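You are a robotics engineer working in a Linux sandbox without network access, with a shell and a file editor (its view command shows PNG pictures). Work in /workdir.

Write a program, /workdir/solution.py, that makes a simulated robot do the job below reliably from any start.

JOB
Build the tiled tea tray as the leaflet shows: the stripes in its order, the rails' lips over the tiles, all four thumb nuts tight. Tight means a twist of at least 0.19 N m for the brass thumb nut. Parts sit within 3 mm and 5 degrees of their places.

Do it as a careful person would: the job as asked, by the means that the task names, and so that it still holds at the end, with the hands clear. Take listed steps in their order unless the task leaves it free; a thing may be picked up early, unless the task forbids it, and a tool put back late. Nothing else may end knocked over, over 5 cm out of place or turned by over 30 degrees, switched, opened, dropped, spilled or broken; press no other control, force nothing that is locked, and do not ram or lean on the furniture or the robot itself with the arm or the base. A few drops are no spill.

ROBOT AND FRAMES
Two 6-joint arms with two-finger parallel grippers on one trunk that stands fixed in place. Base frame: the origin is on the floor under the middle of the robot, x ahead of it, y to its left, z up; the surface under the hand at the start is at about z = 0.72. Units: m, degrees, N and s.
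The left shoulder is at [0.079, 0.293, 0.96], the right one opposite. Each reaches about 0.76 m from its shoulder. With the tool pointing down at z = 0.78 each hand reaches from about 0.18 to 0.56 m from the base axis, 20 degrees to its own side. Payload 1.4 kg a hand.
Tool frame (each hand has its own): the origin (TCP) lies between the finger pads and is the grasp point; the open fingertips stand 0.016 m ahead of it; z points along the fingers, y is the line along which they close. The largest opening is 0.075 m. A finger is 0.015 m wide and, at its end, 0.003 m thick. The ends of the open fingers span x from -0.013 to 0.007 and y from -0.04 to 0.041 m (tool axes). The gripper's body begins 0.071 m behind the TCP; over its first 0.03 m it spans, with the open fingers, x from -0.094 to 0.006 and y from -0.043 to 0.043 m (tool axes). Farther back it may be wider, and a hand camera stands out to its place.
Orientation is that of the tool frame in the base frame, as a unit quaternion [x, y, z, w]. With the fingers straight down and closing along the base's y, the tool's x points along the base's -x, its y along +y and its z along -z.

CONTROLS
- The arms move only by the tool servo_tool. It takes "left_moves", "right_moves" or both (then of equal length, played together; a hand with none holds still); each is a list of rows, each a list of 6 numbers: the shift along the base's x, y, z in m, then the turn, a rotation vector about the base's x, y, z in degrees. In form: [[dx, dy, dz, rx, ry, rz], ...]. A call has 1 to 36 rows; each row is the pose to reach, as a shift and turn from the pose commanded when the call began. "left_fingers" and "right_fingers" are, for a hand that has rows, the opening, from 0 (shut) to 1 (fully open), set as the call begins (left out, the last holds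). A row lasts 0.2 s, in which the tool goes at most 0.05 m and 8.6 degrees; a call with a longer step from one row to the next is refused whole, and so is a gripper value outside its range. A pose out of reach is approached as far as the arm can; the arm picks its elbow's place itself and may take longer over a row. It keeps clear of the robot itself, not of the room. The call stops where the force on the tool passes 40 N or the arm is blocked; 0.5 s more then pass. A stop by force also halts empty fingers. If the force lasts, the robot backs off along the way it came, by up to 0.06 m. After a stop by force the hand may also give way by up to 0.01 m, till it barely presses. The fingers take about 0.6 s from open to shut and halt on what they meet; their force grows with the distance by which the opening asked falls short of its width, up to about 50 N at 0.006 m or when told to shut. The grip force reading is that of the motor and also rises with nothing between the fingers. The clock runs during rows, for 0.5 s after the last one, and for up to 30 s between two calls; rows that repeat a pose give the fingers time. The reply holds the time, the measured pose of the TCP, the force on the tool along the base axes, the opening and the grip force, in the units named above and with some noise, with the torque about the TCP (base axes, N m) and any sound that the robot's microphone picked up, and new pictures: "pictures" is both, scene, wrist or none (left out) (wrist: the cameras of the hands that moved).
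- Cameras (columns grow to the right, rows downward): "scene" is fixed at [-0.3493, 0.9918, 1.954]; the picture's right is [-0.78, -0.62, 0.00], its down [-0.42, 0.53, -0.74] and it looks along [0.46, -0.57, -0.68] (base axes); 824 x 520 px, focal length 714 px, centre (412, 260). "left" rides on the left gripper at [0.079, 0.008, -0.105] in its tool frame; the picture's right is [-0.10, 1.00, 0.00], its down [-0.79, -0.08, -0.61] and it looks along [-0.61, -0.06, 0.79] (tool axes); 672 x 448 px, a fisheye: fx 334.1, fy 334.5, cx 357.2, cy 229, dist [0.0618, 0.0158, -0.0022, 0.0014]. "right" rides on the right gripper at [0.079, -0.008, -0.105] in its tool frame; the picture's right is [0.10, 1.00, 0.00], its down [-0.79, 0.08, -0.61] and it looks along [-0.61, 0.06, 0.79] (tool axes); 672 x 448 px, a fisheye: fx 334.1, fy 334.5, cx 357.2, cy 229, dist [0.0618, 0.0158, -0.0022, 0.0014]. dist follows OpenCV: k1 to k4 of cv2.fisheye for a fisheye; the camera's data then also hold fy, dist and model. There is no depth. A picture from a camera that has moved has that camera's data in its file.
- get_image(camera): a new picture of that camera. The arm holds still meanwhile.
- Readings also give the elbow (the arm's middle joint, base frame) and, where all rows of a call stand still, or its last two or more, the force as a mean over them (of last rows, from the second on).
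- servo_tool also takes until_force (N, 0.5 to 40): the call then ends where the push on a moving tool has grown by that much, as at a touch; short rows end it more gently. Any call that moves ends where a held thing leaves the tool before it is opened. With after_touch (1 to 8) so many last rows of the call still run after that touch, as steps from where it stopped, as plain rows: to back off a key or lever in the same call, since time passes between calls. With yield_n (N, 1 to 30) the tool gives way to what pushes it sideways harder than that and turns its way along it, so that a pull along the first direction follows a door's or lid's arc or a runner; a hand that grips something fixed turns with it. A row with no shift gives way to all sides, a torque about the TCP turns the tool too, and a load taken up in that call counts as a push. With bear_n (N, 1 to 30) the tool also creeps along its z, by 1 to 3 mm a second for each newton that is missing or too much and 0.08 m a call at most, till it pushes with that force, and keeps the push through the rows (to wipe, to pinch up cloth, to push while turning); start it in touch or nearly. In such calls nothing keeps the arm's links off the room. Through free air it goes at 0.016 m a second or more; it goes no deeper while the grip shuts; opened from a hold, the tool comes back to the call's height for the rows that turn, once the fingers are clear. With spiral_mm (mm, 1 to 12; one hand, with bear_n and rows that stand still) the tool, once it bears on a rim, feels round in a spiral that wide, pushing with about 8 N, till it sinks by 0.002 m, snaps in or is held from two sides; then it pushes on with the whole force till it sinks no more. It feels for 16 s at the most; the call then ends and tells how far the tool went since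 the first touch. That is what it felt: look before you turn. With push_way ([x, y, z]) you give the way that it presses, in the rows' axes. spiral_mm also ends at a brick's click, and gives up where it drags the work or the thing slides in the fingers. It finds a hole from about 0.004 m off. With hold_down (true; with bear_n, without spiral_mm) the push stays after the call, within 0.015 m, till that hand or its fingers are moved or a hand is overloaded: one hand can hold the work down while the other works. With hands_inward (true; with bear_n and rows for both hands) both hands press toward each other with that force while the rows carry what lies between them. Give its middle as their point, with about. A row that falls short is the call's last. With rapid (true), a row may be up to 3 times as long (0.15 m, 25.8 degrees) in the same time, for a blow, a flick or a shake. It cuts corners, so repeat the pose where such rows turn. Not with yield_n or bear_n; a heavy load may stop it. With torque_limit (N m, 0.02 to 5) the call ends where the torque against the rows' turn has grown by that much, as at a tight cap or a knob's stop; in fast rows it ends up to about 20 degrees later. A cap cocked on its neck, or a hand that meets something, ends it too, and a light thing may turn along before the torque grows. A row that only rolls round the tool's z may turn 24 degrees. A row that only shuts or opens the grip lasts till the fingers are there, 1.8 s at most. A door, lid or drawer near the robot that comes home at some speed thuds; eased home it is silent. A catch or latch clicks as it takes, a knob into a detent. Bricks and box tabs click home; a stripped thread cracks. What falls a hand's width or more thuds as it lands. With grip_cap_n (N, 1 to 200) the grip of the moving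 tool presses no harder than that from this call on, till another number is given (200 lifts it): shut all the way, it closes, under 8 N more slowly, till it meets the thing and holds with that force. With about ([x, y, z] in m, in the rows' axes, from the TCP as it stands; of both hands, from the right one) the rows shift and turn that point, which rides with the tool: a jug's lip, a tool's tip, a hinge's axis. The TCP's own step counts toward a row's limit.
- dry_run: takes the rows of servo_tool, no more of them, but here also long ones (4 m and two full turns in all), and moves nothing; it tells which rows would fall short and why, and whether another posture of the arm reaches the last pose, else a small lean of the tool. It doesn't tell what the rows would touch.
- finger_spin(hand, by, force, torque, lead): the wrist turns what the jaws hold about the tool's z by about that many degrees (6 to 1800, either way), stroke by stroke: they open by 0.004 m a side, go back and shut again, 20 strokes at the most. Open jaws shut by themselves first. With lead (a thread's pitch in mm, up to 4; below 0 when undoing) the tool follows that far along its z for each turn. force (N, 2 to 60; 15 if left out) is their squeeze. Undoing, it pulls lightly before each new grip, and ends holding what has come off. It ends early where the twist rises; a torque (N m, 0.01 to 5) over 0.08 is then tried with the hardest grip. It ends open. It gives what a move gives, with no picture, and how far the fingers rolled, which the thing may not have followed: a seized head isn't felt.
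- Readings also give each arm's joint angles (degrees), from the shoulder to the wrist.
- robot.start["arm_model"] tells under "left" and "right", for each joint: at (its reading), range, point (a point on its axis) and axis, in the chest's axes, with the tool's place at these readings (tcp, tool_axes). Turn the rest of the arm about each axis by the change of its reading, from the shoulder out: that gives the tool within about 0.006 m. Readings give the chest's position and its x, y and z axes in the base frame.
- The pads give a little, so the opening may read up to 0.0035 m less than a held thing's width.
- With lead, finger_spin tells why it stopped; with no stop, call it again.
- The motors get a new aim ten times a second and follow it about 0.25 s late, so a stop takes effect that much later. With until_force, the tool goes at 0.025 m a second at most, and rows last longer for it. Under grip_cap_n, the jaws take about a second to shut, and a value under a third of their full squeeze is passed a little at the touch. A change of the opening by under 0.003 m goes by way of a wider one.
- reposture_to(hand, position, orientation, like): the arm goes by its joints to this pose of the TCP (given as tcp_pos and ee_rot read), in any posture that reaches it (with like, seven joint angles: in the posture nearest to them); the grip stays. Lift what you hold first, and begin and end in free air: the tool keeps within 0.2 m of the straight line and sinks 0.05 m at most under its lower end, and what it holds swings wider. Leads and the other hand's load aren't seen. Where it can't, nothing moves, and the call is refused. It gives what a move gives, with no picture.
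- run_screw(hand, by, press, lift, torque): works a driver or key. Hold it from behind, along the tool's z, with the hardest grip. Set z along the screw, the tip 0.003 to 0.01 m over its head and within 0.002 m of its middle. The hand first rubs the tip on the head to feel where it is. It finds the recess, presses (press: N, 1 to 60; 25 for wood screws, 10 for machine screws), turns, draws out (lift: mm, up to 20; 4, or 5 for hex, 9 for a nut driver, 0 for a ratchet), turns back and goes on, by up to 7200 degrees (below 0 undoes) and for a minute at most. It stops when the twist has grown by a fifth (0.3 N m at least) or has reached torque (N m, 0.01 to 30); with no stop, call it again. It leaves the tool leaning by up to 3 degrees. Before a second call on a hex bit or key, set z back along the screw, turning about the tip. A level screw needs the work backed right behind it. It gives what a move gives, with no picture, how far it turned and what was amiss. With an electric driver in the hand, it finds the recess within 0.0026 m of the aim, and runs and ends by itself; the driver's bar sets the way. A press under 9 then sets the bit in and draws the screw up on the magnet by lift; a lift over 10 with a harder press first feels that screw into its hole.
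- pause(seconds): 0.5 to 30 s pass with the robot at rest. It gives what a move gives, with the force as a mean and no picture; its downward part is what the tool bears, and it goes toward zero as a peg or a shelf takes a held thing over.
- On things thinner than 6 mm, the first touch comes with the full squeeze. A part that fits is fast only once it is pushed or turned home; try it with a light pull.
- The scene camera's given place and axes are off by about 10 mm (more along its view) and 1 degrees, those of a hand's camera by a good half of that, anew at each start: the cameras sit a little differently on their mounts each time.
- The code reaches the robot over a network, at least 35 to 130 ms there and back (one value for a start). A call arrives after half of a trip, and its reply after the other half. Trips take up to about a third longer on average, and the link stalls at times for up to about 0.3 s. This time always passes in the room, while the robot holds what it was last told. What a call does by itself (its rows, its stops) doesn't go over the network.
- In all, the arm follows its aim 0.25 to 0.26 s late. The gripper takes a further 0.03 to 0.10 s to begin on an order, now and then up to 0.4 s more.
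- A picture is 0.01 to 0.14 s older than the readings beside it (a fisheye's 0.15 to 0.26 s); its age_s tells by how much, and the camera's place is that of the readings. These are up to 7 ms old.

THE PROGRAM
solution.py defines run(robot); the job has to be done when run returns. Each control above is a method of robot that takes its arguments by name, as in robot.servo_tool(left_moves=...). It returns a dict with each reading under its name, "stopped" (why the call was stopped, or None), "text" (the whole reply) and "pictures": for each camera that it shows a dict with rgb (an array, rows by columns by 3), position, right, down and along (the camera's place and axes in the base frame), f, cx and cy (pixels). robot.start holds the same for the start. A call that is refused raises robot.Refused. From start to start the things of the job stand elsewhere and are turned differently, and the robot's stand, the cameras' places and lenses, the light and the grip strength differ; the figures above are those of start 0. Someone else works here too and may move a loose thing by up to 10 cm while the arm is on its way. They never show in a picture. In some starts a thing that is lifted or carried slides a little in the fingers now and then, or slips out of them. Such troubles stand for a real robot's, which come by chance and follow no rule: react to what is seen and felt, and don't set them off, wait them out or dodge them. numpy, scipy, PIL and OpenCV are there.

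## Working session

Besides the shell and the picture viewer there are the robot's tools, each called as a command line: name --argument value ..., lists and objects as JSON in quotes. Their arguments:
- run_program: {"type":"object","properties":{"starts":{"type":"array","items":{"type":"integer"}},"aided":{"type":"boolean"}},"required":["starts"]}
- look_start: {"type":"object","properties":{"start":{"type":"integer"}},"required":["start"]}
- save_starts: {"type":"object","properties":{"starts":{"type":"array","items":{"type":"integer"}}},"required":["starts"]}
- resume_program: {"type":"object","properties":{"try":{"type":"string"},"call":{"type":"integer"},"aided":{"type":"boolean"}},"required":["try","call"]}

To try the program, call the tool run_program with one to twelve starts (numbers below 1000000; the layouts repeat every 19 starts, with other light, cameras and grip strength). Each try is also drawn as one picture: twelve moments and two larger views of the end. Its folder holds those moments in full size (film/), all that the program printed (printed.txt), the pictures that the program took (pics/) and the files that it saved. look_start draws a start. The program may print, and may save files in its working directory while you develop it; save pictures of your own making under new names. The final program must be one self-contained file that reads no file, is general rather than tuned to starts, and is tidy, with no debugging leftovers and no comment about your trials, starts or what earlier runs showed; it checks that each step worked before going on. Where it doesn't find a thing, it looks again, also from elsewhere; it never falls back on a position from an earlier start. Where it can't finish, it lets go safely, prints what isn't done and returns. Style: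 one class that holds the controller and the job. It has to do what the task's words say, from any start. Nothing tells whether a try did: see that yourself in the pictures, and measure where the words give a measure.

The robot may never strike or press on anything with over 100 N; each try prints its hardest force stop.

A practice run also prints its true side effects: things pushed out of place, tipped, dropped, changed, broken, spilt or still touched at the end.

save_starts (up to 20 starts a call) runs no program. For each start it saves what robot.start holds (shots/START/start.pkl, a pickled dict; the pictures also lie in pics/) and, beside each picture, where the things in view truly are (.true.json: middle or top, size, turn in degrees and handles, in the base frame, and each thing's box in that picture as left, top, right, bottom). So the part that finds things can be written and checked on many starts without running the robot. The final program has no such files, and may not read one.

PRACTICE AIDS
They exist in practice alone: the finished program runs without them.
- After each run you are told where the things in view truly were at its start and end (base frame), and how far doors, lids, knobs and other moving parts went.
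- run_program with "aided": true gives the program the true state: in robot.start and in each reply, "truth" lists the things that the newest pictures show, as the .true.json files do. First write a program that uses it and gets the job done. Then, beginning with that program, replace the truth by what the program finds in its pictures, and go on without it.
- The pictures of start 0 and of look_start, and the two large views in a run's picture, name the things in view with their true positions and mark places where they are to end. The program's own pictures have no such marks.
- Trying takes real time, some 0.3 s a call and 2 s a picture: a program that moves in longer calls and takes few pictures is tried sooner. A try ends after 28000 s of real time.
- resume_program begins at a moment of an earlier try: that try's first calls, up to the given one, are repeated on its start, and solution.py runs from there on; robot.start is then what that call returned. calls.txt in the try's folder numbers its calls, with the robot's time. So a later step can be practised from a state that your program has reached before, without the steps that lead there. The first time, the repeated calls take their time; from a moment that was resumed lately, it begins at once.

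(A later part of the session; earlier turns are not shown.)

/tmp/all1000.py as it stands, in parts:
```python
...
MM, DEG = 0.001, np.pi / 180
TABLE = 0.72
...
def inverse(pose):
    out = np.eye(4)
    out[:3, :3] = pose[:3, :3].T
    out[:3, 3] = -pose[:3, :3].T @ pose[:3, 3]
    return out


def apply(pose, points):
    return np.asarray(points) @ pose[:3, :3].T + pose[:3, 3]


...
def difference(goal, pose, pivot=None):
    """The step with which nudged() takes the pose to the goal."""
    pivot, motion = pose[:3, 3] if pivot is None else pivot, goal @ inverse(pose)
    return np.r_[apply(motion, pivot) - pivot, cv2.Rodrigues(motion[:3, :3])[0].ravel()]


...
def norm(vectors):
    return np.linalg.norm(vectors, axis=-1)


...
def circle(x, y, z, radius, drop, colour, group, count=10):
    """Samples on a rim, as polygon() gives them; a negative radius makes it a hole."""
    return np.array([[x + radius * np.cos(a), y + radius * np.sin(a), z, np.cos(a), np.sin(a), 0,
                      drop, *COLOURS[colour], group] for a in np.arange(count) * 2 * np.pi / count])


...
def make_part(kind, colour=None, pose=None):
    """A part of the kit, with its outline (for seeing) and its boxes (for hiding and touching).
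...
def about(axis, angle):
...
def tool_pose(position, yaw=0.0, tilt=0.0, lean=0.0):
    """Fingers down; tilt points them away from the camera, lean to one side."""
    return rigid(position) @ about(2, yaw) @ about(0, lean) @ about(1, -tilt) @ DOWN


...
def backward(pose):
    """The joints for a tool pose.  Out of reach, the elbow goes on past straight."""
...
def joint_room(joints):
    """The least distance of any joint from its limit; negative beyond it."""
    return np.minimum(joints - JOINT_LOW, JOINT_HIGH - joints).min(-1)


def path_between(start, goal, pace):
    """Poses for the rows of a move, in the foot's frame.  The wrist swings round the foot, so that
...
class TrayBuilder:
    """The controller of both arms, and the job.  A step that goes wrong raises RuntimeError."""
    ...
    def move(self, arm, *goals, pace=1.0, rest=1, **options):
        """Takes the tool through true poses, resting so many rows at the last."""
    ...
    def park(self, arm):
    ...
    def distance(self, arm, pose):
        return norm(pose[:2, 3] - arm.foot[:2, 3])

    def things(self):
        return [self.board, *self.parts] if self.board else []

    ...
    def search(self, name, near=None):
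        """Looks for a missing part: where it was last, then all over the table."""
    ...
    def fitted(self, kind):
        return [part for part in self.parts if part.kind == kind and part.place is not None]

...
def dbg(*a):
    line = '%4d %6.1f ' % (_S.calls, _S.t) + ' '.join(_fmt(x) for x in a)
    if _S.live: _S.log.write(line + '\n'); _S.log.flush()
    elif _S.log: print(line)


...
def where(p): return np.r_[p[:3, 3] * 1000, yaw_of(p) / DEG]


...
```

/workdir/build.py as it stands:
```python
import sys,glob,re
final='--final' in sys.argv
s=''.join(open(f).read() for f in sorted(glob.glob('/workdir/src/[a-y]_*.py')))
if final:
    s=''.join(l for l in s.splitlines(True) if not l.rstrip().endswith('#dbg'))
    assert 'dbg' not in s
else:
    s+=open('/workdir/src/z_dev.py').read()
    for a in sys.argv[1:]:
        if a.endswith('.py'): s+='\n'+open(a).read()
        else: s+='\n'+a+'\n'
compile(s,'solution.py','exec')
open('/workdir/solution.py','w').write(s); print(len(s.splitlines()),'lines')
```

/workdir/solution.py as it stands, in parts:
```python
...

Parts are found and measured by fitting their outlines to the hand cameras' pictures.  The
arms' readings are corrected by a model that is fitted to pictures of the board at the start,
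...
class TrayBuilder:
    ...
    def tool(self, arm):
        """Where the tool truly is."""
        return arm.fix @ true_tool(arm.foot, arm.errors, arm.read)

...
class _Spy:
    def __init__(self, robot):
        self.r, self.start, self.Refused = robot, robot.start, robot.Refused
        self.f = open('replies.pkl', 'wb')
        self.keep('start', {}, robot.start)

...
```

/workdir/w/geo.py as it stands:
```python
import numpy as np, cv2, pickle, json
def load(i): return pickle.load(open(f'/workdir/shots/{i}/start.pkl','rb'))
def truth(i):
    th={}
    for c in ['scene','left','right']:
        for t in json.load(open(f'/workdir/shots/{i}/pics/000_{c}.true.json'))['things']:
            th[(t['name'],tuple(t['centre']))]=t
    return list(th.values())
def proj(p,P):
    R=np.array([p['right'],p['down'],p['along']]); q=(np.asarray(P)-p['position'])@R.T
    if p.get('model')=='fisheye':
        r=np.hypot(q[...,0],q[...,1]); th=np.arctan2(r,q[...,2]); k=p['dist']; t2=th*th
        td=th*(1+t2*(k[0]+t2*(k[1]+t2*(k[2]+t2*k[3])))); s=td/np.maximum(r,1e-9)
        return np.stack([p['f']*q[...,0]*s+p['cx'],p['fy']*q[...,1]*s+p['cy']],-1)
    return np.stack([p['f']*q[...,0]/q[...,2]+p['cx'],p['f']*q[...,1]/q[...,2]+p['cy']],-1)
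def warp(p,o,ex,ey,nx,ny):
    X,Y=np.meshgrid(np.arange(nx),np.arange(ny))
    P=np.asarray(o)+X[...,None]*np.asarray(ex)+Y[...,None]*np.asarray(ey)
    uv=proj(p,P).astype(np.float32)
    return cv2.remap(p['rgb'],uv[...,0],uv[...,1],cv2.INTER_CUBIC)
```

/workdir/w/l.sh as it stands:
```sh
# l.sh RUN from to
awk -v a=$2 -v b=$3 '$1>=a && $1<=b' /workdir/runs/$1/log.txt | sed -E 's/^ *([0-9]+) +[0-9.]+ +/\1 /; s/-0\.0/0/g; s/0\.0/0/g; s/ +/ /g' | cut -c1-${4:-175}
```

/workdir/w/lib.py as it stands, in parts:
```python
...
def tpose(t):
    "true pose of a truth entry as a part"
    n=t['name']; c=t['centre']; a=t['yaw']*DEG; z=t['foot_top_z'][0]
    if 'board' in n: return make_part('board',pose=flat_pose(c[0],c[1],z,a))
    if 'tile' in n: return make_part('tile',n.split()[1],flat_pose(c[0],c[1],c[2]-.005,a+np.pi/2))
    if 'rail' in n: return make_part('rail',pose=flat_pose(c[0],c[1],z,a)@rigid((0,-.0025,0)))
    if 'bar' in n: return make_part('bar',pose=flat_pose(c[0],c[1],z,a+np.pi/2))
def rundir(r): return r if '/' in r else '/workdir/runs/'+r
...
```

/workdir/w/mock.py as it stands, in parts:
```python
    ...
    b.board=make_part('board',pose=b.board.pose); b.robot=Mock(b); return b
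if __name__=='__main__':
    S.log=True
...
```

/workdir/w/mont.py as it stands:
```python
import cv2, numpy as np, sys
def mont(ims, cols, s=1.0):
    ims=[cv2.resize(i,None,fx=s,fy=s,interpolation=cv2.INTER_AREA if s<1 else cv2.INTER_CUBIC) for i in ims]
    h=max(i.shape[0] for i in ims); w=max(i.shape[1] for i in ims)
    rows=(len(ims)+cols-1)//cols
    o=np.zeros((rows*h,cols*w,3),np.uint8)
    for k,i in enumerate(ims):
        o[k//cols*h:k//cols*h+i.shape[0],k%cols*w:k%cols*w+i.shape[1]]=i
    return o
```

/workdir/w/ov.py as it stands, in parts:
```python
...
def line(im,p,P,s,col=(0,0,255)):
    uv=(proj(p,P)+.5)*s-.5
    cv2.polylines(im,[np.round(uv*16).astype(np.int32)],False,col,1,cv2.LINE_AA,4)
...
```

```bash
cd /workdir && cat > w/o2.py <<'E'
from lib import *
for L in range(19):
    f='w/world%d.pkl'%L
    if not os.path.exists(f): continue
    d=pickle.load(open(f,'rb'))
    st=d[1] if isinstance(d,tuple) else d
    b=TrayBuilder.__new__(TrayBuilder); vars(b).update(st)
    out=[]
    for p in b.parts:
        if p.kind=='nut':
            a=min(b.arms.values(),key=lambda a:b.distance(a,p.pose))
            out.append('%s(%3d,%4d,z%2d) r%3d t%2d'%(a.side[0],*(p.pose[:2,3]*1000),(p.pose[2,3]-TABLE)*1000,b.distance(a,p.pose)*1000,np.arccos(min(1,p.pose[2,2]))/DEG))
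    print(L,'|'.join(out))
import pprint
s=pickle.load(open(glob.glob('shots/*/start.pkl')[0],'rb'))
print([ (j.get('range'),j.get('at')) for j in (s['arm_model']['right'] if isinstance(s['arm_model']['right'],list) else s['arm_model']['right']['joints'])])
E
OMP_NUM_THREADS=1 python w/o2.py
```

```text
0 r(344,-405,z 8) r303 t 0|r(345,-467,z 8) r330 t 0|r(361,-562,z 0) r399 t 0|r(294,-481,z 0) r296 t 0
1 r(110,-611,z 8) r315 t 0|r(-57,-723,z 0) r439 t 0|r( -2,-560,z 0) r267 t 0|r(-33,-603,z-1) r317 t15
2 r(359,-459,z 0) r339 t 0|r(338,-308,z 8) r278 t 0|r(289,-305,z 0) r229 t 0|r(284,-354,z 6) r231 t20
3 r(269,-363,z 0) r218 t 0|r(408,-302,z 8) r348 t 0|r(451,-435,z 0) r414 t 0
4 r(233,-298,z 3) r173 t 0|r(284,-305,z 8) r224 t 0|r(277,-482,z 0) r283 t 0|r(344,-483,z 0) r338 t 0
5 r(461,-259,z 8) r403 t 0|r(336,-229,z 0) r285 t 0|r(388,-424,z 0) r350 t 0|r(454,-435,z 0) r417 t 0
7 r(388,-422,z 8) r350 t 0|r(331,-427,z 0) r299 t 0|r(334,-368,z 0) r282 t 0|r(368,-529,z 0) r384 t 0
8 r(381,-419,z 0) r343 t 0|r(347, -14,z 0) r405 t 0|r(352, -68,z 0) r373 t 0|r(458,-391,z 0) r408 t 0
9 r(328,-454,z 2) r309 t 7|r(360,-570,z 0) r404 t 0|r(464,-622,z 0) r517 t 0|r(519,-573,z 0) r534 t 0
10 r(356,-471,z 8) r342 t 0|r(457,-461,z 8) r429 t 0|r(366,-568,z 0) r408 t 0
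11 r(360,-447,z 8) r334 t 0|r(302,-493,z 0) r310 t 0|r(387,-594,z 0) r440 t 0|r(298,-397,z 0) r257 t 0
12 r(286,-355,z 0) r233 t 0|r(330,-460,z 0) r314 t 0|r(288,-205,z 0) r247 t 0|r(500,-459,z 0) r468 t 0
13 r(390,-344,z 8) r333 t 0|r(455,-343,z 8) r398 t 0|r(357,-431,z 8) r325 t 0|r(334,-337,z 0) r276 t 0
15 r(356,-360,z10) r302 t 2|r(341,-417,z 2) r304 t 3|r(454,-532,z 1) r457 t 1|r(359,-532,z 1) r379 t 1
16 r(418,-648,z 0) r500 t 0|r(505,-621,z 0) r549 t 0|r(340,-492,z 4) r340 t29|r(503,-609,z14) r540 t 1
17 r(328, -61,z 1) r359 t 1|r(448,-419,z 9) r406 t 1|r(419,-503,z 0) r413 t 1|r(460,-560,z 1) r478 t 0Traceback (most recent call last):
  File "/workdir/w/o2.py", line 16, in <module>
    print([ (j.get('range'),j.get('at')) for j in (s['arm_model']['right'] if isinstance(s['arm_model']['right'],list) else s['arm_model']['right']['joints'])])
                                                                                                                            ~~~~~~~~~~~~~~~~~~~~~~~^^^^^^^^^^
KeyError: 'joints'
```

```bash
cd /workdir && cat > w/x8.py <<'E'
def MAIN(b):
    L, R = b.arms['left'], b.arms['right']
    side = R if _start % 2 == 0 else L
    for a in (L, R): b.park(a)
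    b.move(side, tool_pose((0.36, 0.2 * side.way, 0.95), 0, 0.1))
    rnd = np.random.default_rng(_start); out = []
    mode = (_start // 2) % 3
    while len(out) < 420:
        az = (rnd.uniform(-30, 60), rnd.uniform(45, 95), rnd.uniform(-115, -50))[mode] * DEG * -side.way
        r = rnd.uniform(0.14, 0.32) if mode == 0 or (mode == 2 and rnd.random() < .5) else rnd.uniform(0.25, 0.62)
        z = rnd.choice([rnd.uniform(0.735, 0.78), rnd.uniform(0.735, 0.95)])
        pose = tool_pose((*(side.foot[:2, 3] + r * np.array([np.cos(az), np.sin(az)])), z), az + rnd.uniform(-110, 110) * DEG, rnd.uniform(0, 34) * DEG, rnd.uniform(-14, 14) * DEG)
        j = backward(inverse(side.foot) @ pose)
        if joint_room(j) < 0 or (mode == 0 and j[2] < 128 * DEG): continue
        rows = path_between(inverse(side.foot) @ side.command, inverse(side.foot) @ pose, 3.0)
        steps = [(difference(side.foot @ p, side.command) / np.repeat([1, DEG], 3)).tolist() for p in rows]
        if max(norm(np.array(s[3:])) for s in steps) > 172: continue
        try: rep = b.robot.r.dry_run(**{side.side + '_moves': steps})
        except b.robot.Refused as e: dbg('refused', e); continue
        out.append((side.side, pose, j, len(steps), rep['text']))
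    _pk.dump(out, open('dry.pkl', 'wb'))
_start = int(_os.getcwd().split('start')[-1]) if 'start' in _os.getcwd() else 0
E
python build.py w/x8.py
```

```text
2204 lines
```

run_program --starts '[0,1,2,3,4]' --aided true

```text
start 0: the program ran to its end; ended at 35 s after 423 calls; force stops 0; side effects: none; picture: runs/013_start0/film.png
truly, at the start (base frame, m): walnut base board middle [0.42, -0.06, 0.746], turned -90.0 degrees; wide white tile middle [0.537, 0.188, 0.733], turned -89.0 degrees; narrow grey tile middle [0.6, 0.121, 0.731], turned -112.0 degrees; wide white tile middle [0.535, 0.315, 0.733], turned -89.0 degrees; narrow black tile middle [0.536, 0.275, 0.733], turned -89.0 degrees; wide beige tile middle [0.662, 0.246, 0.725], turned -5.0 degrees; narrow black tile middle [0.381, 0.193, 0.733], turned -89.0 degrees; wide white tile middle [0.382, 0.153, 0.733], turned -89.0 degrees; narrow grey tile middle [0.534, 0.355, 0.733], turned -89.0 degrees; wide beige tile middle [0.38, 0.266, 0.733], turned -89.0 degrees; narrow grey tile middle [0.38, 0.226, 0.733], turned -89.0 degrees; wide white tile middle [0.379, 0.313, 0.733], turned -89.0 degrees; narrow black tile middle [0.378, 0.353, 0.733], turned -89.0 degrees; long rail middle [0.48, -0.28, 0.735], turned 0.0 degrees; handle bar middle [0.55, -0.403, 0.749], turned -90.0 degrees; long rail middle [0.48, -0.338, 0.735], turned 0.0 degrees
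truly, at the end (base frame, m): walnut base board middle [0.42, -0.06, 0.746], turned -90.0 degrees; wide white tile middle [0.537, 0.188, 0.733], turned -89.0 degrees; narrow grey tile middle [0.6, 0.121, 0.731], turned -112.0 degrees; wide white tile middle [0.535, 0.315, 0.733], turned -89.0 degrees; narrow black tile middle [0.536, 0.275, 0.733], turned -89.0 degrees; wide beige tile middle [0.662, 0.246, 0.725], turned -5.0 degrees; narrow black tile middle [0.381, 0.193, 0.733], turned -89.0 degrees; wide white tile middle [0.382, 0.153, 0.733], turned -89.0 degrees; narrow grey tile middle [0.534, 0.355, 0.733], turned -89.0 degrees; wide beige tile middle [0.38, 0.266, 0.733], turned -89.0 degrees; narrow grey tile middle [0.38, 0.226, 0.733], turned -89.0 degrees; wide white tile middle [0.379, 0.313, 0.733], turned -89.0 degrees; narrow black tile middle [0.378, 0.353, 0.733], turned -89.0 degrees; long rail middle [0.48, -0.28, 0.735], turned 0.0 degrees; handle bar middle [0.55, -0.403, 0.749], turned -90.0 degrees; long rail middle [0.48, -0.338, 0.735], turned 0.0 degrees
calls 3 t 9.2 wall 130 cpu 6

start 1: the program ran to its end; ended at 49 s after 423 calls; force stops 0; side effects: none; picture: runs/013_start1/film.png
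truly, at the start (base frame, m): walnut base board middle [0.361, -0.375, 0.746], turned -135.0 degrees; wide white tile middle [0.615, -0.389, 0.731], turned 139.0 degrees; narrow grey tile middle [0.538, -0.383, 0.725], turned 148.0 degrees; wide white tile middle [0.712, -0.19, 0.733], turned -135.0 degrees; narrow black tile middle [0.684, -0.219, 0.733], turned -135.0 degrees; wide beige tile middle [0.655, -0.247, 0.733], turned -135.0 degrees; narrow black tile middle [0.517, -0.165, 0.733], turned -135.0 degrees; wide white tile middle [0.488, -0.193, 0.733], turned -135.0 degrees; narrow grey tile middle [0.74, -0.162, 0.733], turned -135.0 degrees; wide beige tile middle [0.568, -0.113, 0.733], turned -135.0 degrees; narrow grey tile middle [0.54, -0.142, 0.733], turned -135.0 degrees; wide white tile middle [0.601, -0.08, 0.733], turned -135.0 degrees; narrow black tile middle [0.63, -0.052, 0.733], turned -135.0 degrees; long rail middle [0.248, -0.573, 0.735], turned -45.0 degrees; handle bar middle [0.21, -0.709, 0.749], turned -135.0 degrees; long rail middle [0.207, -0.614, 0.735], turned -45.0 degrees
truly, at the end (base frame, m): walnut base board middle [0.361, -0.375, 0.746], turned -135.0 degrees; wide white tile middle [0.615, -0.389, 0.731], turned 139.0 degrees; narrow grey tile middle [0.538, -0.383, 0.725], turned 148.0 degrees; wide white tile middle [0.712, -0.19, 0.733], turned -135.0 degrees; narrow black tile middle [0.684, -0.219, 0.733], turned -135.0 degrees; wide beige tile middle [0.655, -0.247, 0.733], turned -135.0 degrees; narrow black tile middle [0.517, -0.165, 0.733], turned -135.0 degrees; wide white tile middle [0.488, -0.193, 0.733], turned -135.0 degrees; narrow grey tile middle [0.74, -0.162, 0.733], turned -135.0 degrees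; wide beige tile middle [0.568, -0.113, 0.733], turned -135.0 degrees; narrow grey tile middle [0.54, -0.142, 0.733], turned -135.0 degrees; wide white tile middle [0.601, -0.08, 0.733], turned -135.0 degrees; narrow black tile middle [0.63, -0.052, 0.733], turned -135.0 degrees; long rail middle [0.248, -0.573, 0.735], turned -45.0 degrees; handle bar middle [0.21, -0.709, 0.749], turned -135.0 degrees; long rail middle [0.207, -0.614, 0.735], turned -45.0 degrees
calls 3 t 10.1 wall 145 cpu 6

start 2: the program ran to its end; ended at 39 s after 423 calls; force stops 0; side effects: none; picture: runs/013_start2/film.png
truly, at the start (base frame, m): walnut base board middle [0.424, 0.046, 0.746], turned -87.0 degrees; wide white tile middle [0.597, 0.324, 0.733], turned -81.0 degrees; narrow grey tile middle [0.538, 0.252, 0.733], turned -90.0 degrees; wide white tile middle [0.538, 0.419, 0.733], turned -90.0 degrees; narrow black tile middle [0.538, 0.379, 0.733], turned -90.0 degrees; wide beige tile middle [0.614, 0.097, 0.725], turned -78.0 degrees; narrow black tile middle [0.382, 0.299, 0.733], turned -90.0 degrees; wide white tile middle [0.382, 0.259, 0.733], turned -90.0 degrees; narrow grey tile middle [0.538, 0.459, 0.733], turned -90.0 degrees; wide beige tile middle [0.382, 0.372, 0.733], turned -90.0 degrees; narrow grey tile middle [0.382, 0.332, 0.733], turned -90.0 degrees; wide white tile middle [0.382, 0.419, 0.733], turned -90.0 degrees; narrow black tile middle [0.367, 0.466, 0.733], turned 90.0 degrees; long rail middle [0.48, -0.18, 0.735], turned 0.0 degrees; handle bar middle [0.55, -0.303, 0.749], turned -90.0 degrees; long rail middle [0.48, -0.238, 0.735], turned 0.0 degrees
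truly, at the end (base frame, m): walnut base board middle [0.424, 0.046, 0.746], turned -87.0 degrees; wide white tile middle [0.597, 0.324, 0.733], turned -81.0 degrees; narrow grey tile middle [0.538, 0.252, 0.733], turned -90.0 degrees; wide white tile middle [0.538, 0.419, 0.733], turned -90.0 degrees; narrow black tile middle [0.538, 0.379, 0.733], turned -90.0 degrees; wide beige tile middle [0.614, 0.097, 0.725], turned -78.0 degrees; narrow black tile middle [0.382, 0.299, 0.733], turned -90.0 degrees; wide white tile middle [0.382, 0.259, 0.733], turned -90.0 degrees; narrow grey tile middle [0.538, 0.459, 0.733], turned -90.0 degrees; wide beige tile middle [0.382, 0.372, 0.733], turned -90.0 degrees; narrow grey tile middle [0.382, 0.332, 0.733], turned -90.0 degrees; wide white tile middle [0.382, 0.419, 0.733], turned -90.0 degrees; narrow black tile middle [0.367, 0.466, 0.733], turned 90.0 degrees; long rail middle [0.48, -0.18, 0.735], turned 0.0 degrees; handle bar middle [0.55, -0.303, 0.749], turned -90.0 degrees; long rail middle [0.48, -0.238, 0.735], turned 0.0 degrees
calls 3 t 9.6 wall 166 cpu 7

start 3: the program ran to its end; ended at 35 s after 423 calls; force stops 0; side effects: none; picture: runs/013_start3/film.png
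truly, at the start (base frame, m): walnut base board middle [0.43, 0.045, 0.746], turned -88.0 degrees; wide white tile middle [0.538, 0.292, 0.733], turned -90.0 degrees; narrow grey tile middle [0.602, 0.161, 0.725], turned 139.0 degrees; wide white tile middle [0.538, 0.419, 0.733], turned -90.0 degrees; narrow black tile middle [0.538, 0.379, 0.733], turned -90.0 degrees; wide beige tile middle [0.538, 0.339, 0.733], turned -90.0 degrees; narrow black tile middle [0.382, 0.299, 0.733], turned -90.0 degrees; wide white tile middle [0.382, 0.259, 0.733], turned -90.0 degrees; narrow grey tile middle [0.538, 0.459, 0.733], turned -90.0 degrees; wide beige tile middle [0.382, 0.372, 0.733], turned -90.0 degrees; narrow grey tile middle [0.656, 0.317, 0.725], turned -170.0 degrees; wide white tile middle [0.382, 0.419, 0.733], turned -90.0 degrees; narrow black tile middle [0.382, 0.459, 0.733], turned -90.0 degrees; long rail middle [0.48, -0.18, 0.735], turned 0.0 degrees; handle bar middle [0.55, -0.303, 0.749], turned -90.0 degrees; long rail middle [0.48, -0.238, 0.735], turned 0.0 degrees
truly, at the end (base frame, m): walnut base board middle [0.43, 0.045, 0.746], turned -88.0 degrees; wide white tile middle [0.538, 0.292, 0.733], turned -90.0 degrees; narrow grey tile middle [0.602, 0.161, 0.725], turned 139.0 degrees; wide white tile middle [0.538, 0.419, 0.733], turned -90.0 degrees; narrow black tile middle [0.538, 0.379, 0.733], turned -90.0 degrees; wide beige tile middle [0.538, 0.339, 0.733], turned -90.0 degrees; narrow black tile middle [0.382, 0.299, 0.733], turned -90.0 degrees; wide white tile middle [0.382, 0.259, 0.733], turned -90.0 degrees; narrow grey tile middle [0.538, 0.459, 0.733], turned -90.0 degrees; wide beige tile middle [0.382, 0.372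, 0.733], turned -90.0 degrees; narrow grey tile middle [0.656, 0.317, 0.725], turned -170.0 degrees; wide white tile middle [0.382, 0.419, 0.733], turned -90.0 degrees; narrow black tile middle [0.382, 0.459, 0.733], turned -90.0 degrees; long rail middle [0.48, -0.18, 0.735], turned 0.0 degrees; handle bar middle [0.55, -0.303, 0.749], turned -90.0 degrees; long rail middle [0.48, -0.238, 0.735], turned 0.0 degrees
calls 3 t 10.1 wall 157 cpu 7

start 4: the program ran to its end; ended at 48 s after 423 calls; force stops 0; side effects: none; picture: runs/013_start4/film.png
truly, at the start (base frame, m): walnut base board middle [0.37, 0.04, 0.746], turned -90.0 degrees; wide white tile middle [0.55, 0.138, 0.725], turned 159.0 degrees; narrow grey tile middle [0.537, 0.271, 0.733], turned -93.0 degrees; wide white tile middle [0.482, 0.42, 0.733], turned -89.0 degrees; narrow black tile middle [0.483, 0.38, 0.733], turned -89.0 degrees; wide beige tile middle [0.484, 0.34, 0.733], turned -89.0 degrees; narrow black tile middle [0.243, 0.113, 0.725], turned 172.0 degrees; wide white tile middle [0.33, 0.257, 0.733], turned -89.0 degrees; narrow grey tile middle [0.481, 0.46, 0.733], turned -89.0 degrees; wide beige tile middle [0.327, 0.37, 0.733], turned -89.0 degrees; narrow grey tile middle [0.328, 0.33, 0.733], turned -89.0 degrees; wide white tile middle [0.326, 0.417, 0.733], turned -89.0 degrees; narrow black tile middle [0.325, 0.457, 0.733], turned -89.0 degrees; long rail middle [0.43, -0.18, 0.735], turned 0.0 degrees; handle bar middle [0.5, -0.303, 0.749], turned -90.0 degrees; long rail middle [0.43, -0.238, 0.735], turned 0.0 degrees
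truly, at the end (base frame, m): walnut base board middle [0.37, 0.04, 0.746], turned -90.0 degrees; wide white tile middle [0.55, 0.138, 0.725], turned 159.0 degrees; narrow grey tile middle [0.537, 0.271, 0.733], turned -93.0 degrees; wide white tile middle [0.482, 0.42, 0.733], turned -89.0 degrees; narrow black tile middle [0.483, 0.38, 0.733], turned -89.0 degrees; wide beige tile middle [0.484, 0.34, 0.733], turned -89.0 degrees; narrow black tile middle [0.243, 0.113, 0.725], turned 172.0 degrees; wide white tile middle [0.33, 0.257, 0.733], turned -89.0 degrees; narrow grey tile middle [0.481, 0.46, 0.733], turned -89.0 degrees; wide beige tile middle [0.327, 0.37, 0.733], turned -89.0 degrees; narrow grey tile middle [0.328, 0.33, 0.733], turned -89.0 degrees; wide white tile middle [0.326, 0.417, 0.733], turned -89.0 degrees; narrow black tile middle [0.325, 0.457, 0.733], turned -89.0 degrees; long rail middle [0.43, -0.18, 0.735], turned 0.0 degrees; handle bar middle [0.5, -0.303, 0.749], turned -90.0 degrees; long rail middle [0.43, -0.238, 0.735], turned 0.0 degrees
calls 3 t 9.4 wall 151 cpu 7
```

```bash
cd /workdir && cat > w/o3.py <<'E'
from lib import *
import re,collections
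for s in range(5):
    D=pickle.load(open('runs/013_start%d/dry.pkl'%s,'rb'))
    if s==0: print(collections.Counter(re.sub(r'[\d.]+','#',d[4])[:230] for d in D).most_common(5))
    rows=[]
    for side,pose,j,n,t in D:
        last=bool(re.search(r'\b%d\b'%n,t.split('(')[0])) if 'short' in t else False
        rows.append((*(j/DEG),last,'short' in t,pose[2,3]*1000,'body' in t))
    A=np.array(rows,float); np.save('w/dry%d.npy'%s,A)
    print(s,side,len(A),A[:,6].sum(),A[:,7].sum(),A[:,9].sum())
E
OMP_NUM_THREADS=1 python w/o3.py
```

```text
[('every row is in reach', 294), ("right hand would fall short: row # (row #: the arm would meet the robot's body; short by # m and # degrees; no clear posture reaches the last pose from here; it does with the tool turned by [-#, #, #] degrees about the base axes)", 35), ("right hand would fall short: row # (row #: the arm would meet the robot's body; short by # m and # degrees; no clear posture reaches the last pose from here; it does with the tool turned by [-#, #, -#] degrees about the base axes)", 28), ("right hand would fall short: row # (row #: the arm would meet the robot's body; short by # m and # degrees; no clear posture reaches the last pose from here)", 27), ("right hand would fall short: row # (row #: the arm would meet the robot's body; short by # m and # degrees; no clear posture reaches the last pose from here; it does with the tool turned by [#, #, -#] degrees about the base axes)", 13)]
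0 right 420 126.0 126.0 126.0
1 left 420 101.0 101.0 101.0
2 right 420 252.0 252.0 250.0
3 left 420 262.0 262.0 260.0
4 right 420 52.0 52.0 45.0
```

```bash
cd /workdir && cat > w/o4.py <<'E'
from lib import *
im=np.full((900,1350,3),255,np.uint8)
def plot(k,x,y,bad,xr,yr,name):
    ox,oy=(k%3)*450,(k//3)*450
    cv2.putText(im,name+' x%s y%s'%(xr,yr),(ox+10,oy+14),0,.42,(0,0,0),1)
    for g in np.linspace(0,1,6):
        cv2.line(im,(int(ox+20+g*410),oy+20),(int(ox+20+g*410),oy+430),(220,220,220)); cv2.line(im,(ox+20,int(oy+20+g*410)),(ox+430,int(oy+20+g*410)),(220,220,220))
    for a,b,c in zip(x,y,bad):
        cv2.circle(im,(int(ox+20+(a-xr[0])/(xr[1]-xr[0])*410),int(oy+430-(b-yr[0])/(yr[1]-yr[0])*410)),2,(0,0,255) if c else (0,160,0),-1)
def ld(*ss):
    o=[]
    for s in ss:
        A=np.load('w/dry%d.npy'%s)
        if s%2: A[:,[0,4,5]]*=-1
        o.append(A)
    return np.vstack(o)
A=ld(0,1); plot(0,A[:,2],A[:,3],A[:,6],(128,158),(-20,80),'elbow/pitch'); plot(1,A[:,2],A[:,5],A[:,6],(128,158),(-125,125),'elbow/roll'); plot(2,A[:,0],A[:,2],A[:,6],(-60,90),(128,158),'az/elbow')
B=ld(2,3); plot(3,B[:,0],B[:,1],B[:,6],(20,120),(-10,90),'az/shoulder'); plot(4,B[:,0],B[:,5],B[:,6],(20,120),(-125,125),'az/roll')
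C=ld(4); plot(5,C[:,0],C[:,2],C[:,6],(-130,-30),(20,170),'az/elbow')
cv2.imwrite('w/a.png',im)
E
OMP_NUM_THREADS=1 python w/o4.py
```

```text
(no output)
```

View /workdir/w/a.png

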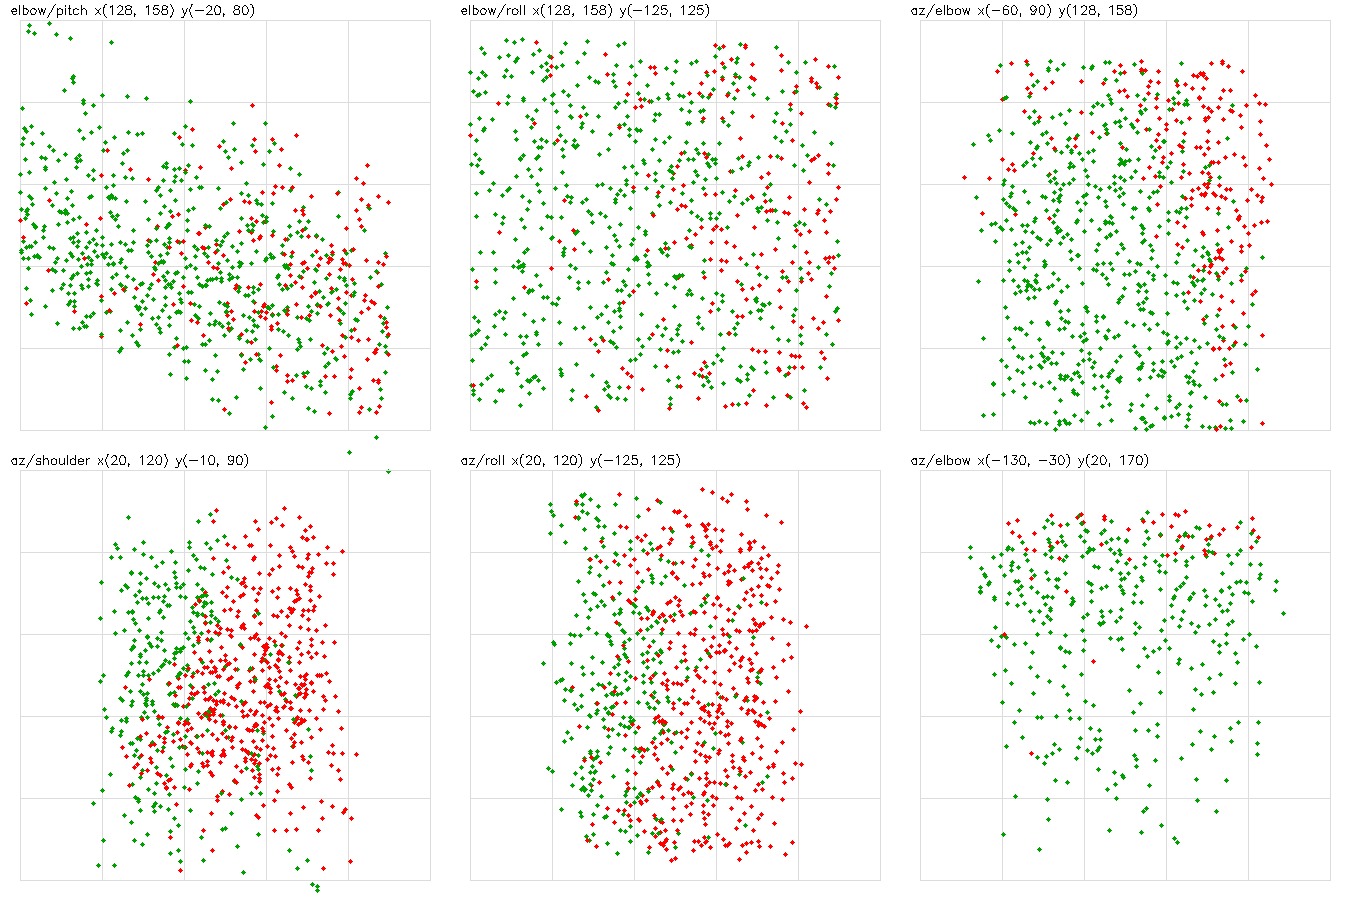

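```bash
cd /workdir && cat > w/o5.py <<'E'
from lib import *
exec(open('w/o4.py').read().split('def ld')[0].split('\n',1)[1])
P=[];B=[];J=[]
for s in range(5):
    D=pickle.load(open('runs/013_start%d/dry.pkl'%s,'rb')); A=np.load('w/dry%d.npy'%s)
    for d,a in zip(D,A):
        p=d[1].copy()
        if s%2: M=np.diag([1,-1,1,1.]); p=M@p@M
        P.append(p);B.append(a[9]);J.append(a[:6])
P=np.array(P);B=np.array(B)>0;J=np.array(J)
for k,(name,q) in enumerate((('tcp',(0,0,0)),('camera',(0.09,0,-0.115)),('wrist',(-0.0442,0,-0.1665)))):
    w=(P@np.r_[q,1])[:,:3]
    plot(k,-w[:,1],w[:,0],B,(-.4,.8),(-.3,.9),name)
    plot(3+k,-w[:,1],w[:,0],B,(-.1,.5),(-.1,.5),name) if 0 else None
w=(P@np.r_[0.09,0,-0.115,1])[:,:3]; w2=(P@np.r_[-0.0442,0,-0.1665,1])[:,:3]
m=(w[:,1]>-.5)&(w[:,1]<-.2)
plot(3,norm(w[m,:2]-(0.06,-.3)),w[m,2],B[m],(0,.3),(.8,1.1),'cam r/z')
m=(w[:,1]>-.2)
plot(4,w[m,0],w[m,2],B[m],(0,.5),(.8,1.1),'cam x/z'); plot(5,w2[m,0],w2[m,2],B[m],(0,.5),(.8,1.2),'wrist x/z')
cv2.imwrite('w/a.png',im); np.savez('w/dry.npz',P=P,B=B,J=J)
E
OMP_NUM_THREADS=1 python w/o5.py
```

```text
(no output)
```

View /workdir/w/a.png

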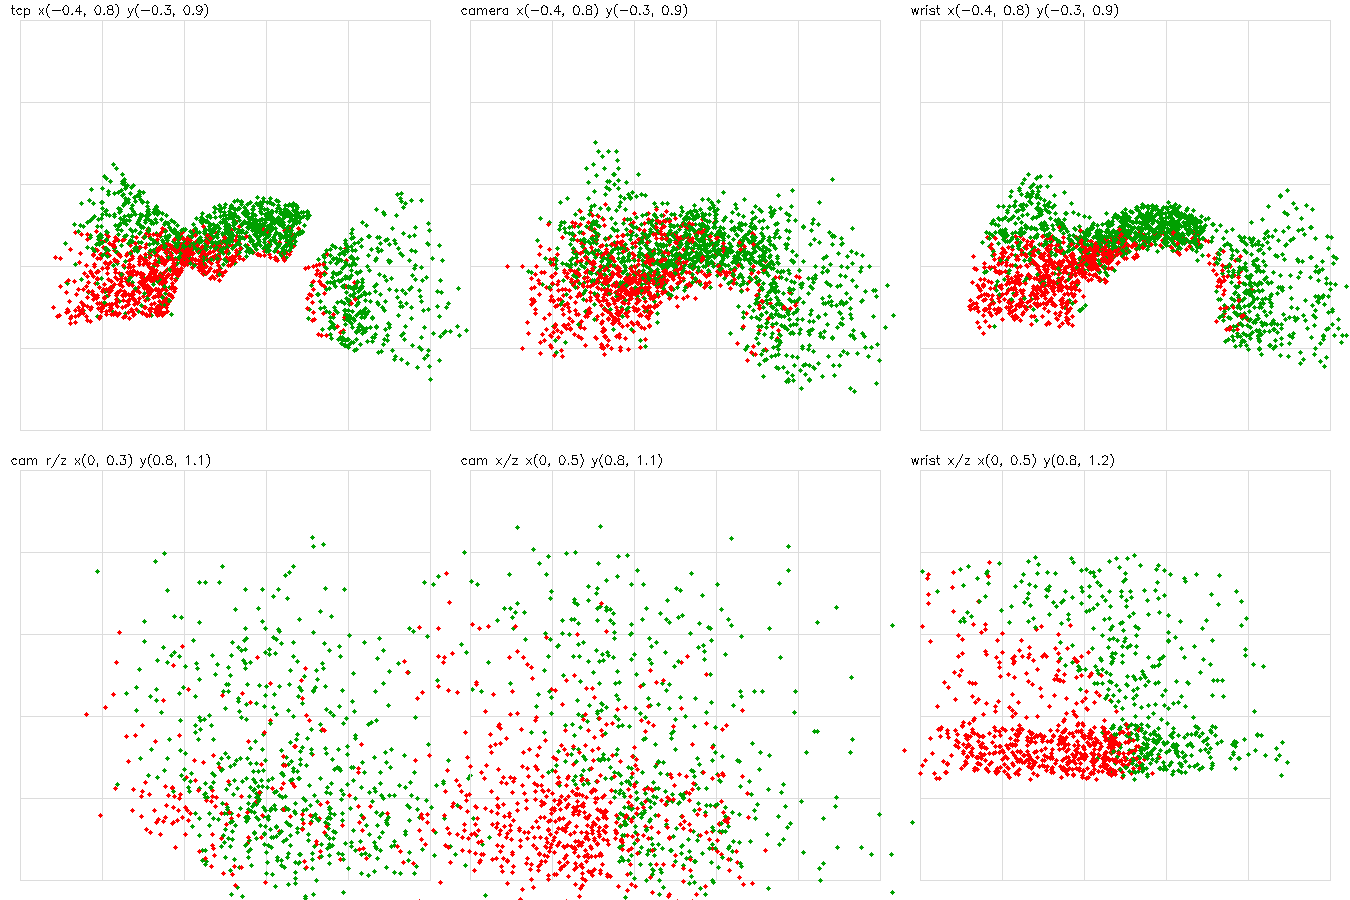

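```bash
cd /workdir && cat > w/o6.py <<'E'
import numpy as np
from scipy.optimize import minimize
np.set_printoptions(suppress=True,precision=3)
d=np.load('w/dry.npz'); P,B,J=d['P'],d['B'],d['J']
def margin(x):
    box=x[:3]; S=x[3:].reshape(-1,3)
    q=np.c_[S[:,0],0*S[:,0],S[:,1],np.ones(len(S))]
    w=np.einsum('nij,kj->nki',P,q)[...,:3]; w[...,1]=np.abs(w[...,1])
    e=w-box
    dist=np.linalg.norm(np.maximum(e,0),axis=-1)+np.minimum(e.max(-1),0)
    return (dist-S[:,2]).min(1)
def loss(x):
    m=margin(x)*np.where(B,-1,1)
    return np.log1p(np.minimum(np.exp(np.clip(-m/0.004,-30,30)),200)).sum()
for S in ([(-.044,-.17,.1)],[(-.044,-.17,.1),(.08,-.11,.05)],[(-.044,-.17,.1),(.08,-.11,.05),(0,-.02,.05)]):
  best=None
  for seed in range(4):
    x=np.r_[0.13,0.3,0.95,np.ravel(S)]+np.random.default_rng(seed).normal(size=3+3*len(S))*.02
    r=minimize(loss,x,method='Powell',options=dict(maxiter=15))
    r=minimize(loss,r.x,method='BFGS')
    if best is None or r.fun<best.fun: best=r
  m=margin(best.x); print(best.fun,best.x,'missed',[(B&(m>t)).sum() for t in (0,.005,.01,.02)],'false',[(~B&(m<t)).sum() for t in (0,.005,.01,.02)])
print(np.c_[J,P[:,:3,3],m][B&(m>.005)])
E
OMP_NUM_THREADS=1 python w/o6.py | head -50
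```

```text
533.8385575364505 [ 0.072  0.353  0.827 -0.024 -0.122  0.186] missed [np.int64(103), np.int64(77), np.int64(48), np.int64(20)] false [np.int64(87), np.int64(114), np.int64(162), np.int64(248)]
218.85682670808313 [ 0.142  0.417  0.854 -0.037 -0.057  0.09   0.086 -0.133  0.035] missed [np.int64(47), np.int64(22), np.int64(14), np.int64(12)] false [np.int64(33), np.int64(71), np.int64(126), np.int64(241)]
218.85682670808492 [ 0.142  0.417  0.854 -0.037 -0.057  0.09   0.086 -0.133  0.035 -2.697
 10.182 -6.452] missed [np.int64(47), np.int64(22), np.int64(14), np.int64(12)] false [np.int64(33), np.int64(71), np.int64(126), np.int64(241)]
[[ -19.672  -18.032  152.655   33.448  -11.72   -16.548    0.206   -0.375
     0.839    0.008]
 [ -19.181    5.713  153.987   -1.039   -3.694  -20.176    0.285   -0.373
     0.774    0.006]
 [ -12.611   -9.909  143.493   43.839   10.043   12.037    0.221   -0.316
     0.854    0.035]
 [  46.07    22.942  139.548    0.582   24.512   79.609    0.259   -0.051
     0.752    0.01 ]
 [ -27.748    7.207  150.801   21.628   -4.517  -94.189    0.256   -0.232
     0.774    0.006]
 [  11.919  -18.2    149.314   37.068   17.819   17.995    0.217   -0.372
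     0.855    0.027]
 [  85.708   13.25   101.434   73.88   -20.195  -88.913    0.098   -0.011
     0.927    0.048]
 [ 100.967    5.042  123.664   31.787  -25.282  -54.524    0.036    0.029
     0.882    0.005]
 [  97.802   16.752   99.109   36.827  -13.97    -9.826    0.037    0.114
     0.929    0.052]
 [  92.32    50.785   50.941   77.702    3.817   64.382    0.07     0.161
     0.893    0.008]
 [  84.99     2.147  110.721   64.106  -16.049  -93.569    0.089   -0.007
     0.938    0.059]
 [  94.08    -7.138  124.423   30.644    2.053    4.424    0.034    0.022
     0.936    0.059]
 [  87.429    2.376  119.55    62.449  -16.128 -103.012    0.077   -0.039
     0.899    0.02 ]
 [ 100.506   -5.456  122.187   40.583  -24.954  -22.356    0.061   -0.002
     0.936    0.058]
 [ -98.799    6.557  115.266   30.843   18.867   33.193    0.034    0.067
     0.915    0.038]
 [ -93.752    5.108  113.928   46.735   20.819   74.608    0.057    0.036
     0.917    0.039]
 [ -49.95    29.042  127.316   10.862    1.595   91.366    0.259   -0.002
     0.755    0.007]
 [ -98.671   20.855   98.314   80.158   27.702  102.222    0.056   -0.011
     0.909    0.031]
 [ -69.703   17.281  138.555   29.774    7.598   48.006    0.12    -0.491
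     0.774    0.006]
 [ -96.444   20.653  143.381   13.102  -16.14   -92.522    0.028   -0.55
     0.742    0.036]
 [ -95.917   26.427  137.53    27.14   -14.671  -95.284    0.038   -0.518
     0.735    0.018]
 [-103.985  -14.248  140.874   65.655   25.008   91.637    0.056   -0.44
     0.88     0.009]]
```

```bash
cd /workdir
cat > w/rp.py <<'E'
"python w/rp.py RUN : replays the run's own solution.py from its step0/step13 state, dumps the state before each look"
import sys,pickle,glob,os,copy,cv2,numpy as np
run='/workdir/runs/'+sys.argv[1]; os.chdir(run)
g={'__name__':'sol'}; exec(compile(open('solution.py').read(),'solution.py','exec'),g)
R={}; f=open('replies.pkl','rb')
while True:
    try: n,name,k,rep=pickle.load(f); R[n]=rep
    except Exception: break
first=sorted(glob.glob('st/*_step*.pkl'))[0]
n,st,_=pickle.load(open(first,'rb')); S=g['_S']; S.calls=n
class Done(Exception): pass
class Bot:
    class Refused(Exception): pass
    def __getattr__(s,name):
        def call(**k):
            S.calls+=1
            if S.calls not in R or S.calls>int(sys.argv[2]): raise Done
            r=dict(R[S.calls]); r['pictures']={c:dict(p,rgb=cv2.imdecode(p['rgb'],1)) for c,p in r['pictures'].items()}
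            return r
        return call
T=g['TrayBuilder']; b=T.__new__(T); vars(b).update(st); b.robot=Bot()
out=open('prelook.pkl','wb'); old=T.look
def look(self,arm,reply=None,focus=None,at_board=None,firm=False):
    reply=reply or self.move(arm,rest=2,picture=True)
    state={k:v for k,v in vars(self).items() if k!='robot'}
    pickle.dump((S.calls,state,arm,focus,at_board,firm,R[S.calls]),out)
    return old(self,arm,reply,focus,at_board,firm)
T.look=look; T.survey=lambda s:None
try: g['MAIN'](b)
except Done: pass
except Exception as e: print('ended',repr(e))
print(sys.argv[1],'calls',S.calls,'of',max(R))
E
export OMP_NUM_THREADS=1; (for s in 63 71 75; do python w/rp.py 012_start$s 330; done > /tmp/rp1.txt 2>&1 &) ; time (for s in 67 73; do python w/rp.py 012_start$s 330; done); cat /tmp/rp1.txt
```

```text
012_start67 calls 331 of 552
012_start73 calls 283 of 283
012_start63 calls 331 of 490
012_start71 calls 236 of 236
real	2m23.519s
user	2m20.552s
sys	0m0.776s
```

```bash
cd /workdir && sleep 20; cat /tmp/rp1.txt; cat > w/bm.py <<'E'
"python w/bm.py [patch.py] [-v] : held tile vs truth for the looks of run 012"
from lib import *
import multiprocessing as mp
for a in sys.argv[1:]:
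    if a.endswith('.py'): exec(open(a).read())
def dumps(run):
    f=open(rundir(run)+'/prelook.pkl','rb')
    while True:
        try: yield pickle.load(f)
        except EOFError: return
def restore(d):
    n,st,arm,focus,at_board,firm,rep=d
    b=TrayBuilder.__new__(TrayBuilder); vars(b).update(st); S.calls=n
    for t in b.things():
        fresh=make_part(t.kind,t.colour); t.outline,t.boxes=fresh.outline,fresh.boxes
    for p in rep['pictures'].values(): p['rgb']=cv2.imdecode(p['rgb'],1)
    return b
def one(s):
    out=[]; sure={}
    for d in dumps('012_start%d'%s):
        n,st,arm,focus,at_board,firm,rep=d
        part=arm.held or focus
        if not part or part.kind!='tile' or not (at_board or firm): continue
        b=restore(d)
        if firm and arm.side in sure and sure[arm.side][1]>=n-2: arm.sure_fix=sure[arm.side][0]; b.board.pose=b.board.pose
        T=[t for t in rep['truth']] if isinstance(rep['truth'],list) else None
        bt=[t for t in T if 'board' in t['name']]
        if not bt: continue
        bp=tpose(bt[0]).pose
        if bp[:2,1]@bp[:2,3]<0: bp=bp@about(2,np.pi)
        try: b.look(arm,rep,focus,at_board,firm)
        except RuntimeError as e: print(s,n,e); continue
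        sure[arm.side]=(arm.sure_fix,n)
        est=apply(inverse(b.board.pose)@part.pose,(0,0,.005))
        c=[apply(inverse(bp),np.array(t['centre'])) for t in T if 'tile' in t['name'] and part.colour in t['name']]
        if not c: continue
        c=min(c,key=lambda c:norm(c-est))
        if norm(c-est)<.012: out.append((s,n,firm,arm.held is not None,len(b.fitted('tile')),est[0]*1000,*((est-c)*1000)))
    return np.array(out)
if __name__=='__main__':
    cv2.setNumThreads(1)
    with mp.Pool(2) as p: res=p.map(one,(63,67,71,73,75),1)
    allr=[]
    for A in res:
        X=np.c_[np.ones(len(A)),A[:,5]/100]; w=np.ones(len(A))
        for _ in range(20):
            k=np.linalg.solve(X.T@(X*w[:,None])+np.diag([8,2]),X.T@(w*A[:,7])); r=A[:,7]-X@k; w=1/(1+(r/.8)**2)
        A[:,7]=r; allr.append(A)
        print(int(A[0,0]),len(A),'v trend',k,'median',np.median(A[:,6:],0),'rms',np.sqrt((A[:,6:]**2).mean(0)),'>1.5:',(np.abs(A[:,6:])>1.5).sum(0))
    A=np.vstack(allr); print('ALL rms',np.sqrt((A[:,6:]**2).mean(0)),'>1.5:',(np.abs(A[:,6:])>1.5).sum(0),'>2.2:',(np.abs(A[:,6:])>2.2).sum(0),len(A))
    if '-v' in sys.argv: print(A[(np.abs(A[:,6:])>1.7).any(1)].round(1))
E
time OMP_NUM_THREADS=1 python w/bm.py -v
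```

```text
012_start63 calls 331 of 490
012_start71 calls 236 of 236
012_start75 calls 276 of 276
63 94 v trend [0.03 0.24] median [ 0.43  0.02 -0.22] rms [1.01 1.07 0.83] >1.5: [4 6 9]
67 87 v trend [0.26 0.31] median [ 0.54  0.06 -0.27] rms [1.31 0.88 1.18] >1.5: [18  7 10]
71 71 v trend [0.14 0.26] median [ 0.27  0.08 -0.65] rms [0.45 0.57 0.85] >1.5: [0 1 7]
73 98 v trend [0.2  0.09] median [ 0.27  0.03 -0.19] rms [0.75 0.63 0.5 ] >1.5: [6 2 0]
75 83 v trend [-0.26  0.24] median [ 0.4  -0.07 -0.47] rms [0.8  0.43 0.84] >1.5: [7 0 7]
ALL rms [0.92 0.76 0.86] >1.5: [35 16 33] >2.2: [13  7 10] 433
[[  63.    35.     0.     1.     0.  -124.    -0.     0.4    3. ]
 [  63.   222.     0.     1.    11.   131.8   -0.2   -0.2   -1.7]
 [  63.   224.     1.     1.    11.   135.2    0.2    1.8   -1.8]
 [  63.   225.     1.     1.    11.   133.5    0.5    5.7   -3.7]
 [  63.   226.     1.     1.    11.   130.8    1.8    2.4   -0.6]
 [  63.   227.     1.     1.    11.   130.5    1.5    3.9   -1.9]
 [  63.   228.     1.     1.    11.   130.7    1.7    1.5   -1.5]
 [  63.   229.     1.     1.    11.   132.5    4.5    5.     1.6]
 [  63.   231.     0.     0.    12.   133.9    5.9    1.6   -2. ]
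 [  67.   144.     0.     0.     7.    18.2    2.1   -0.7   -0. ]
 [  67.   156.     0.     1.     7.    42.     2.     0.8   -0.4]
 [  67.   158.     1.     1.     7.    41.5    2.4    0.9   -0.9]
 [  67.   159.     1.     1.     7.    39.9    1.9    1.3   -1.8]
 [  67.   160.     1.     1.     7.    39.8    2.7    1.7   -1.3]
 [  67.   161.     1.     1.     7.    39.4    2.3    1.3   -1.4]
 [  67.   162.     1.     1.     7.    39.1    2.1    1.    -1.7]
 [  67.   170.     0.     1.     8.    63.8    1.9    1.9   -2.7]
 [  67.   171.     0.     1.     8.    63.4    3.3    1.5   -4.1]
 [  67.   172.     1.     1.     8.    63.3    3.3    2.1   -4.1]
 [  67.   173.     1.     1.     8.    63.8    3.     4.1   -1. ]
 [  67.   174.     1.     1.     8.    63.2    2.5    2.5   -1.9]
 [  67.   175.     1.     1.     8.    63.9    3.     1.5   -3.6]
 [  67.   176.     1.     1.     8.    64.     4.     1.8   -4. ]
 [  67.   177.     1.     1.     8.    63.8    3.8    2.6   -3.5]
 [  67.   179.     0.     0.     9.    62.4    2.4   -0.4   -0. ]
 [  71.   153.     1.     1.     9.    85.5    0.5   -0.    -2.4]
 [  71.   168.     0.     0.    11.   108.7    0.7    2.1   -1. ]
 [  73.   135.     1.     1.     6.    18.4    1.4    1.8   -1.1]
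 [  73.   136.     1.     1.     6.    17.2    2.2    1.3   -0.6]
 [  73.   137.     1.     1.     6.    16.9    1.9    1.3   -0.5]
 [  73.   138.     1.     1.     6.    16.9    1.9    1.3   -0.3]
 [  73.   139.     1.     1.     6.    15.9    1.9    1.4   -0.2]
 [  75.    69.     0.     1.     3.   -52.2   -0.1   -0.2   -1.9]
 [  75.    70.     1.     1.     3.   -53.4   -0.4    0.1   -1.8]
 [  75.    71.     1.     1.     3.   -53.5   -0.5    0.3   -1.9]
 [  75.   109.     1.     1.     6.    16.     2.     0.4   -1.5]
 [  75.   116.     0.     1.     7.    43.7    1.7    0.1   -1.5]
 [  75.   190.     0.     0.    12.   134.7    0.6    0.7   -3. ]]
real	0m50.806s
user	1m31.303s
sys	0m1.039s
```

```bash
cd /workdir && OMP_NUM_THREADS=1 python w/v.py 012_start67 156 171 012_start63 225 012_start75 109 -s 1.4
```

```text
(no output)
```

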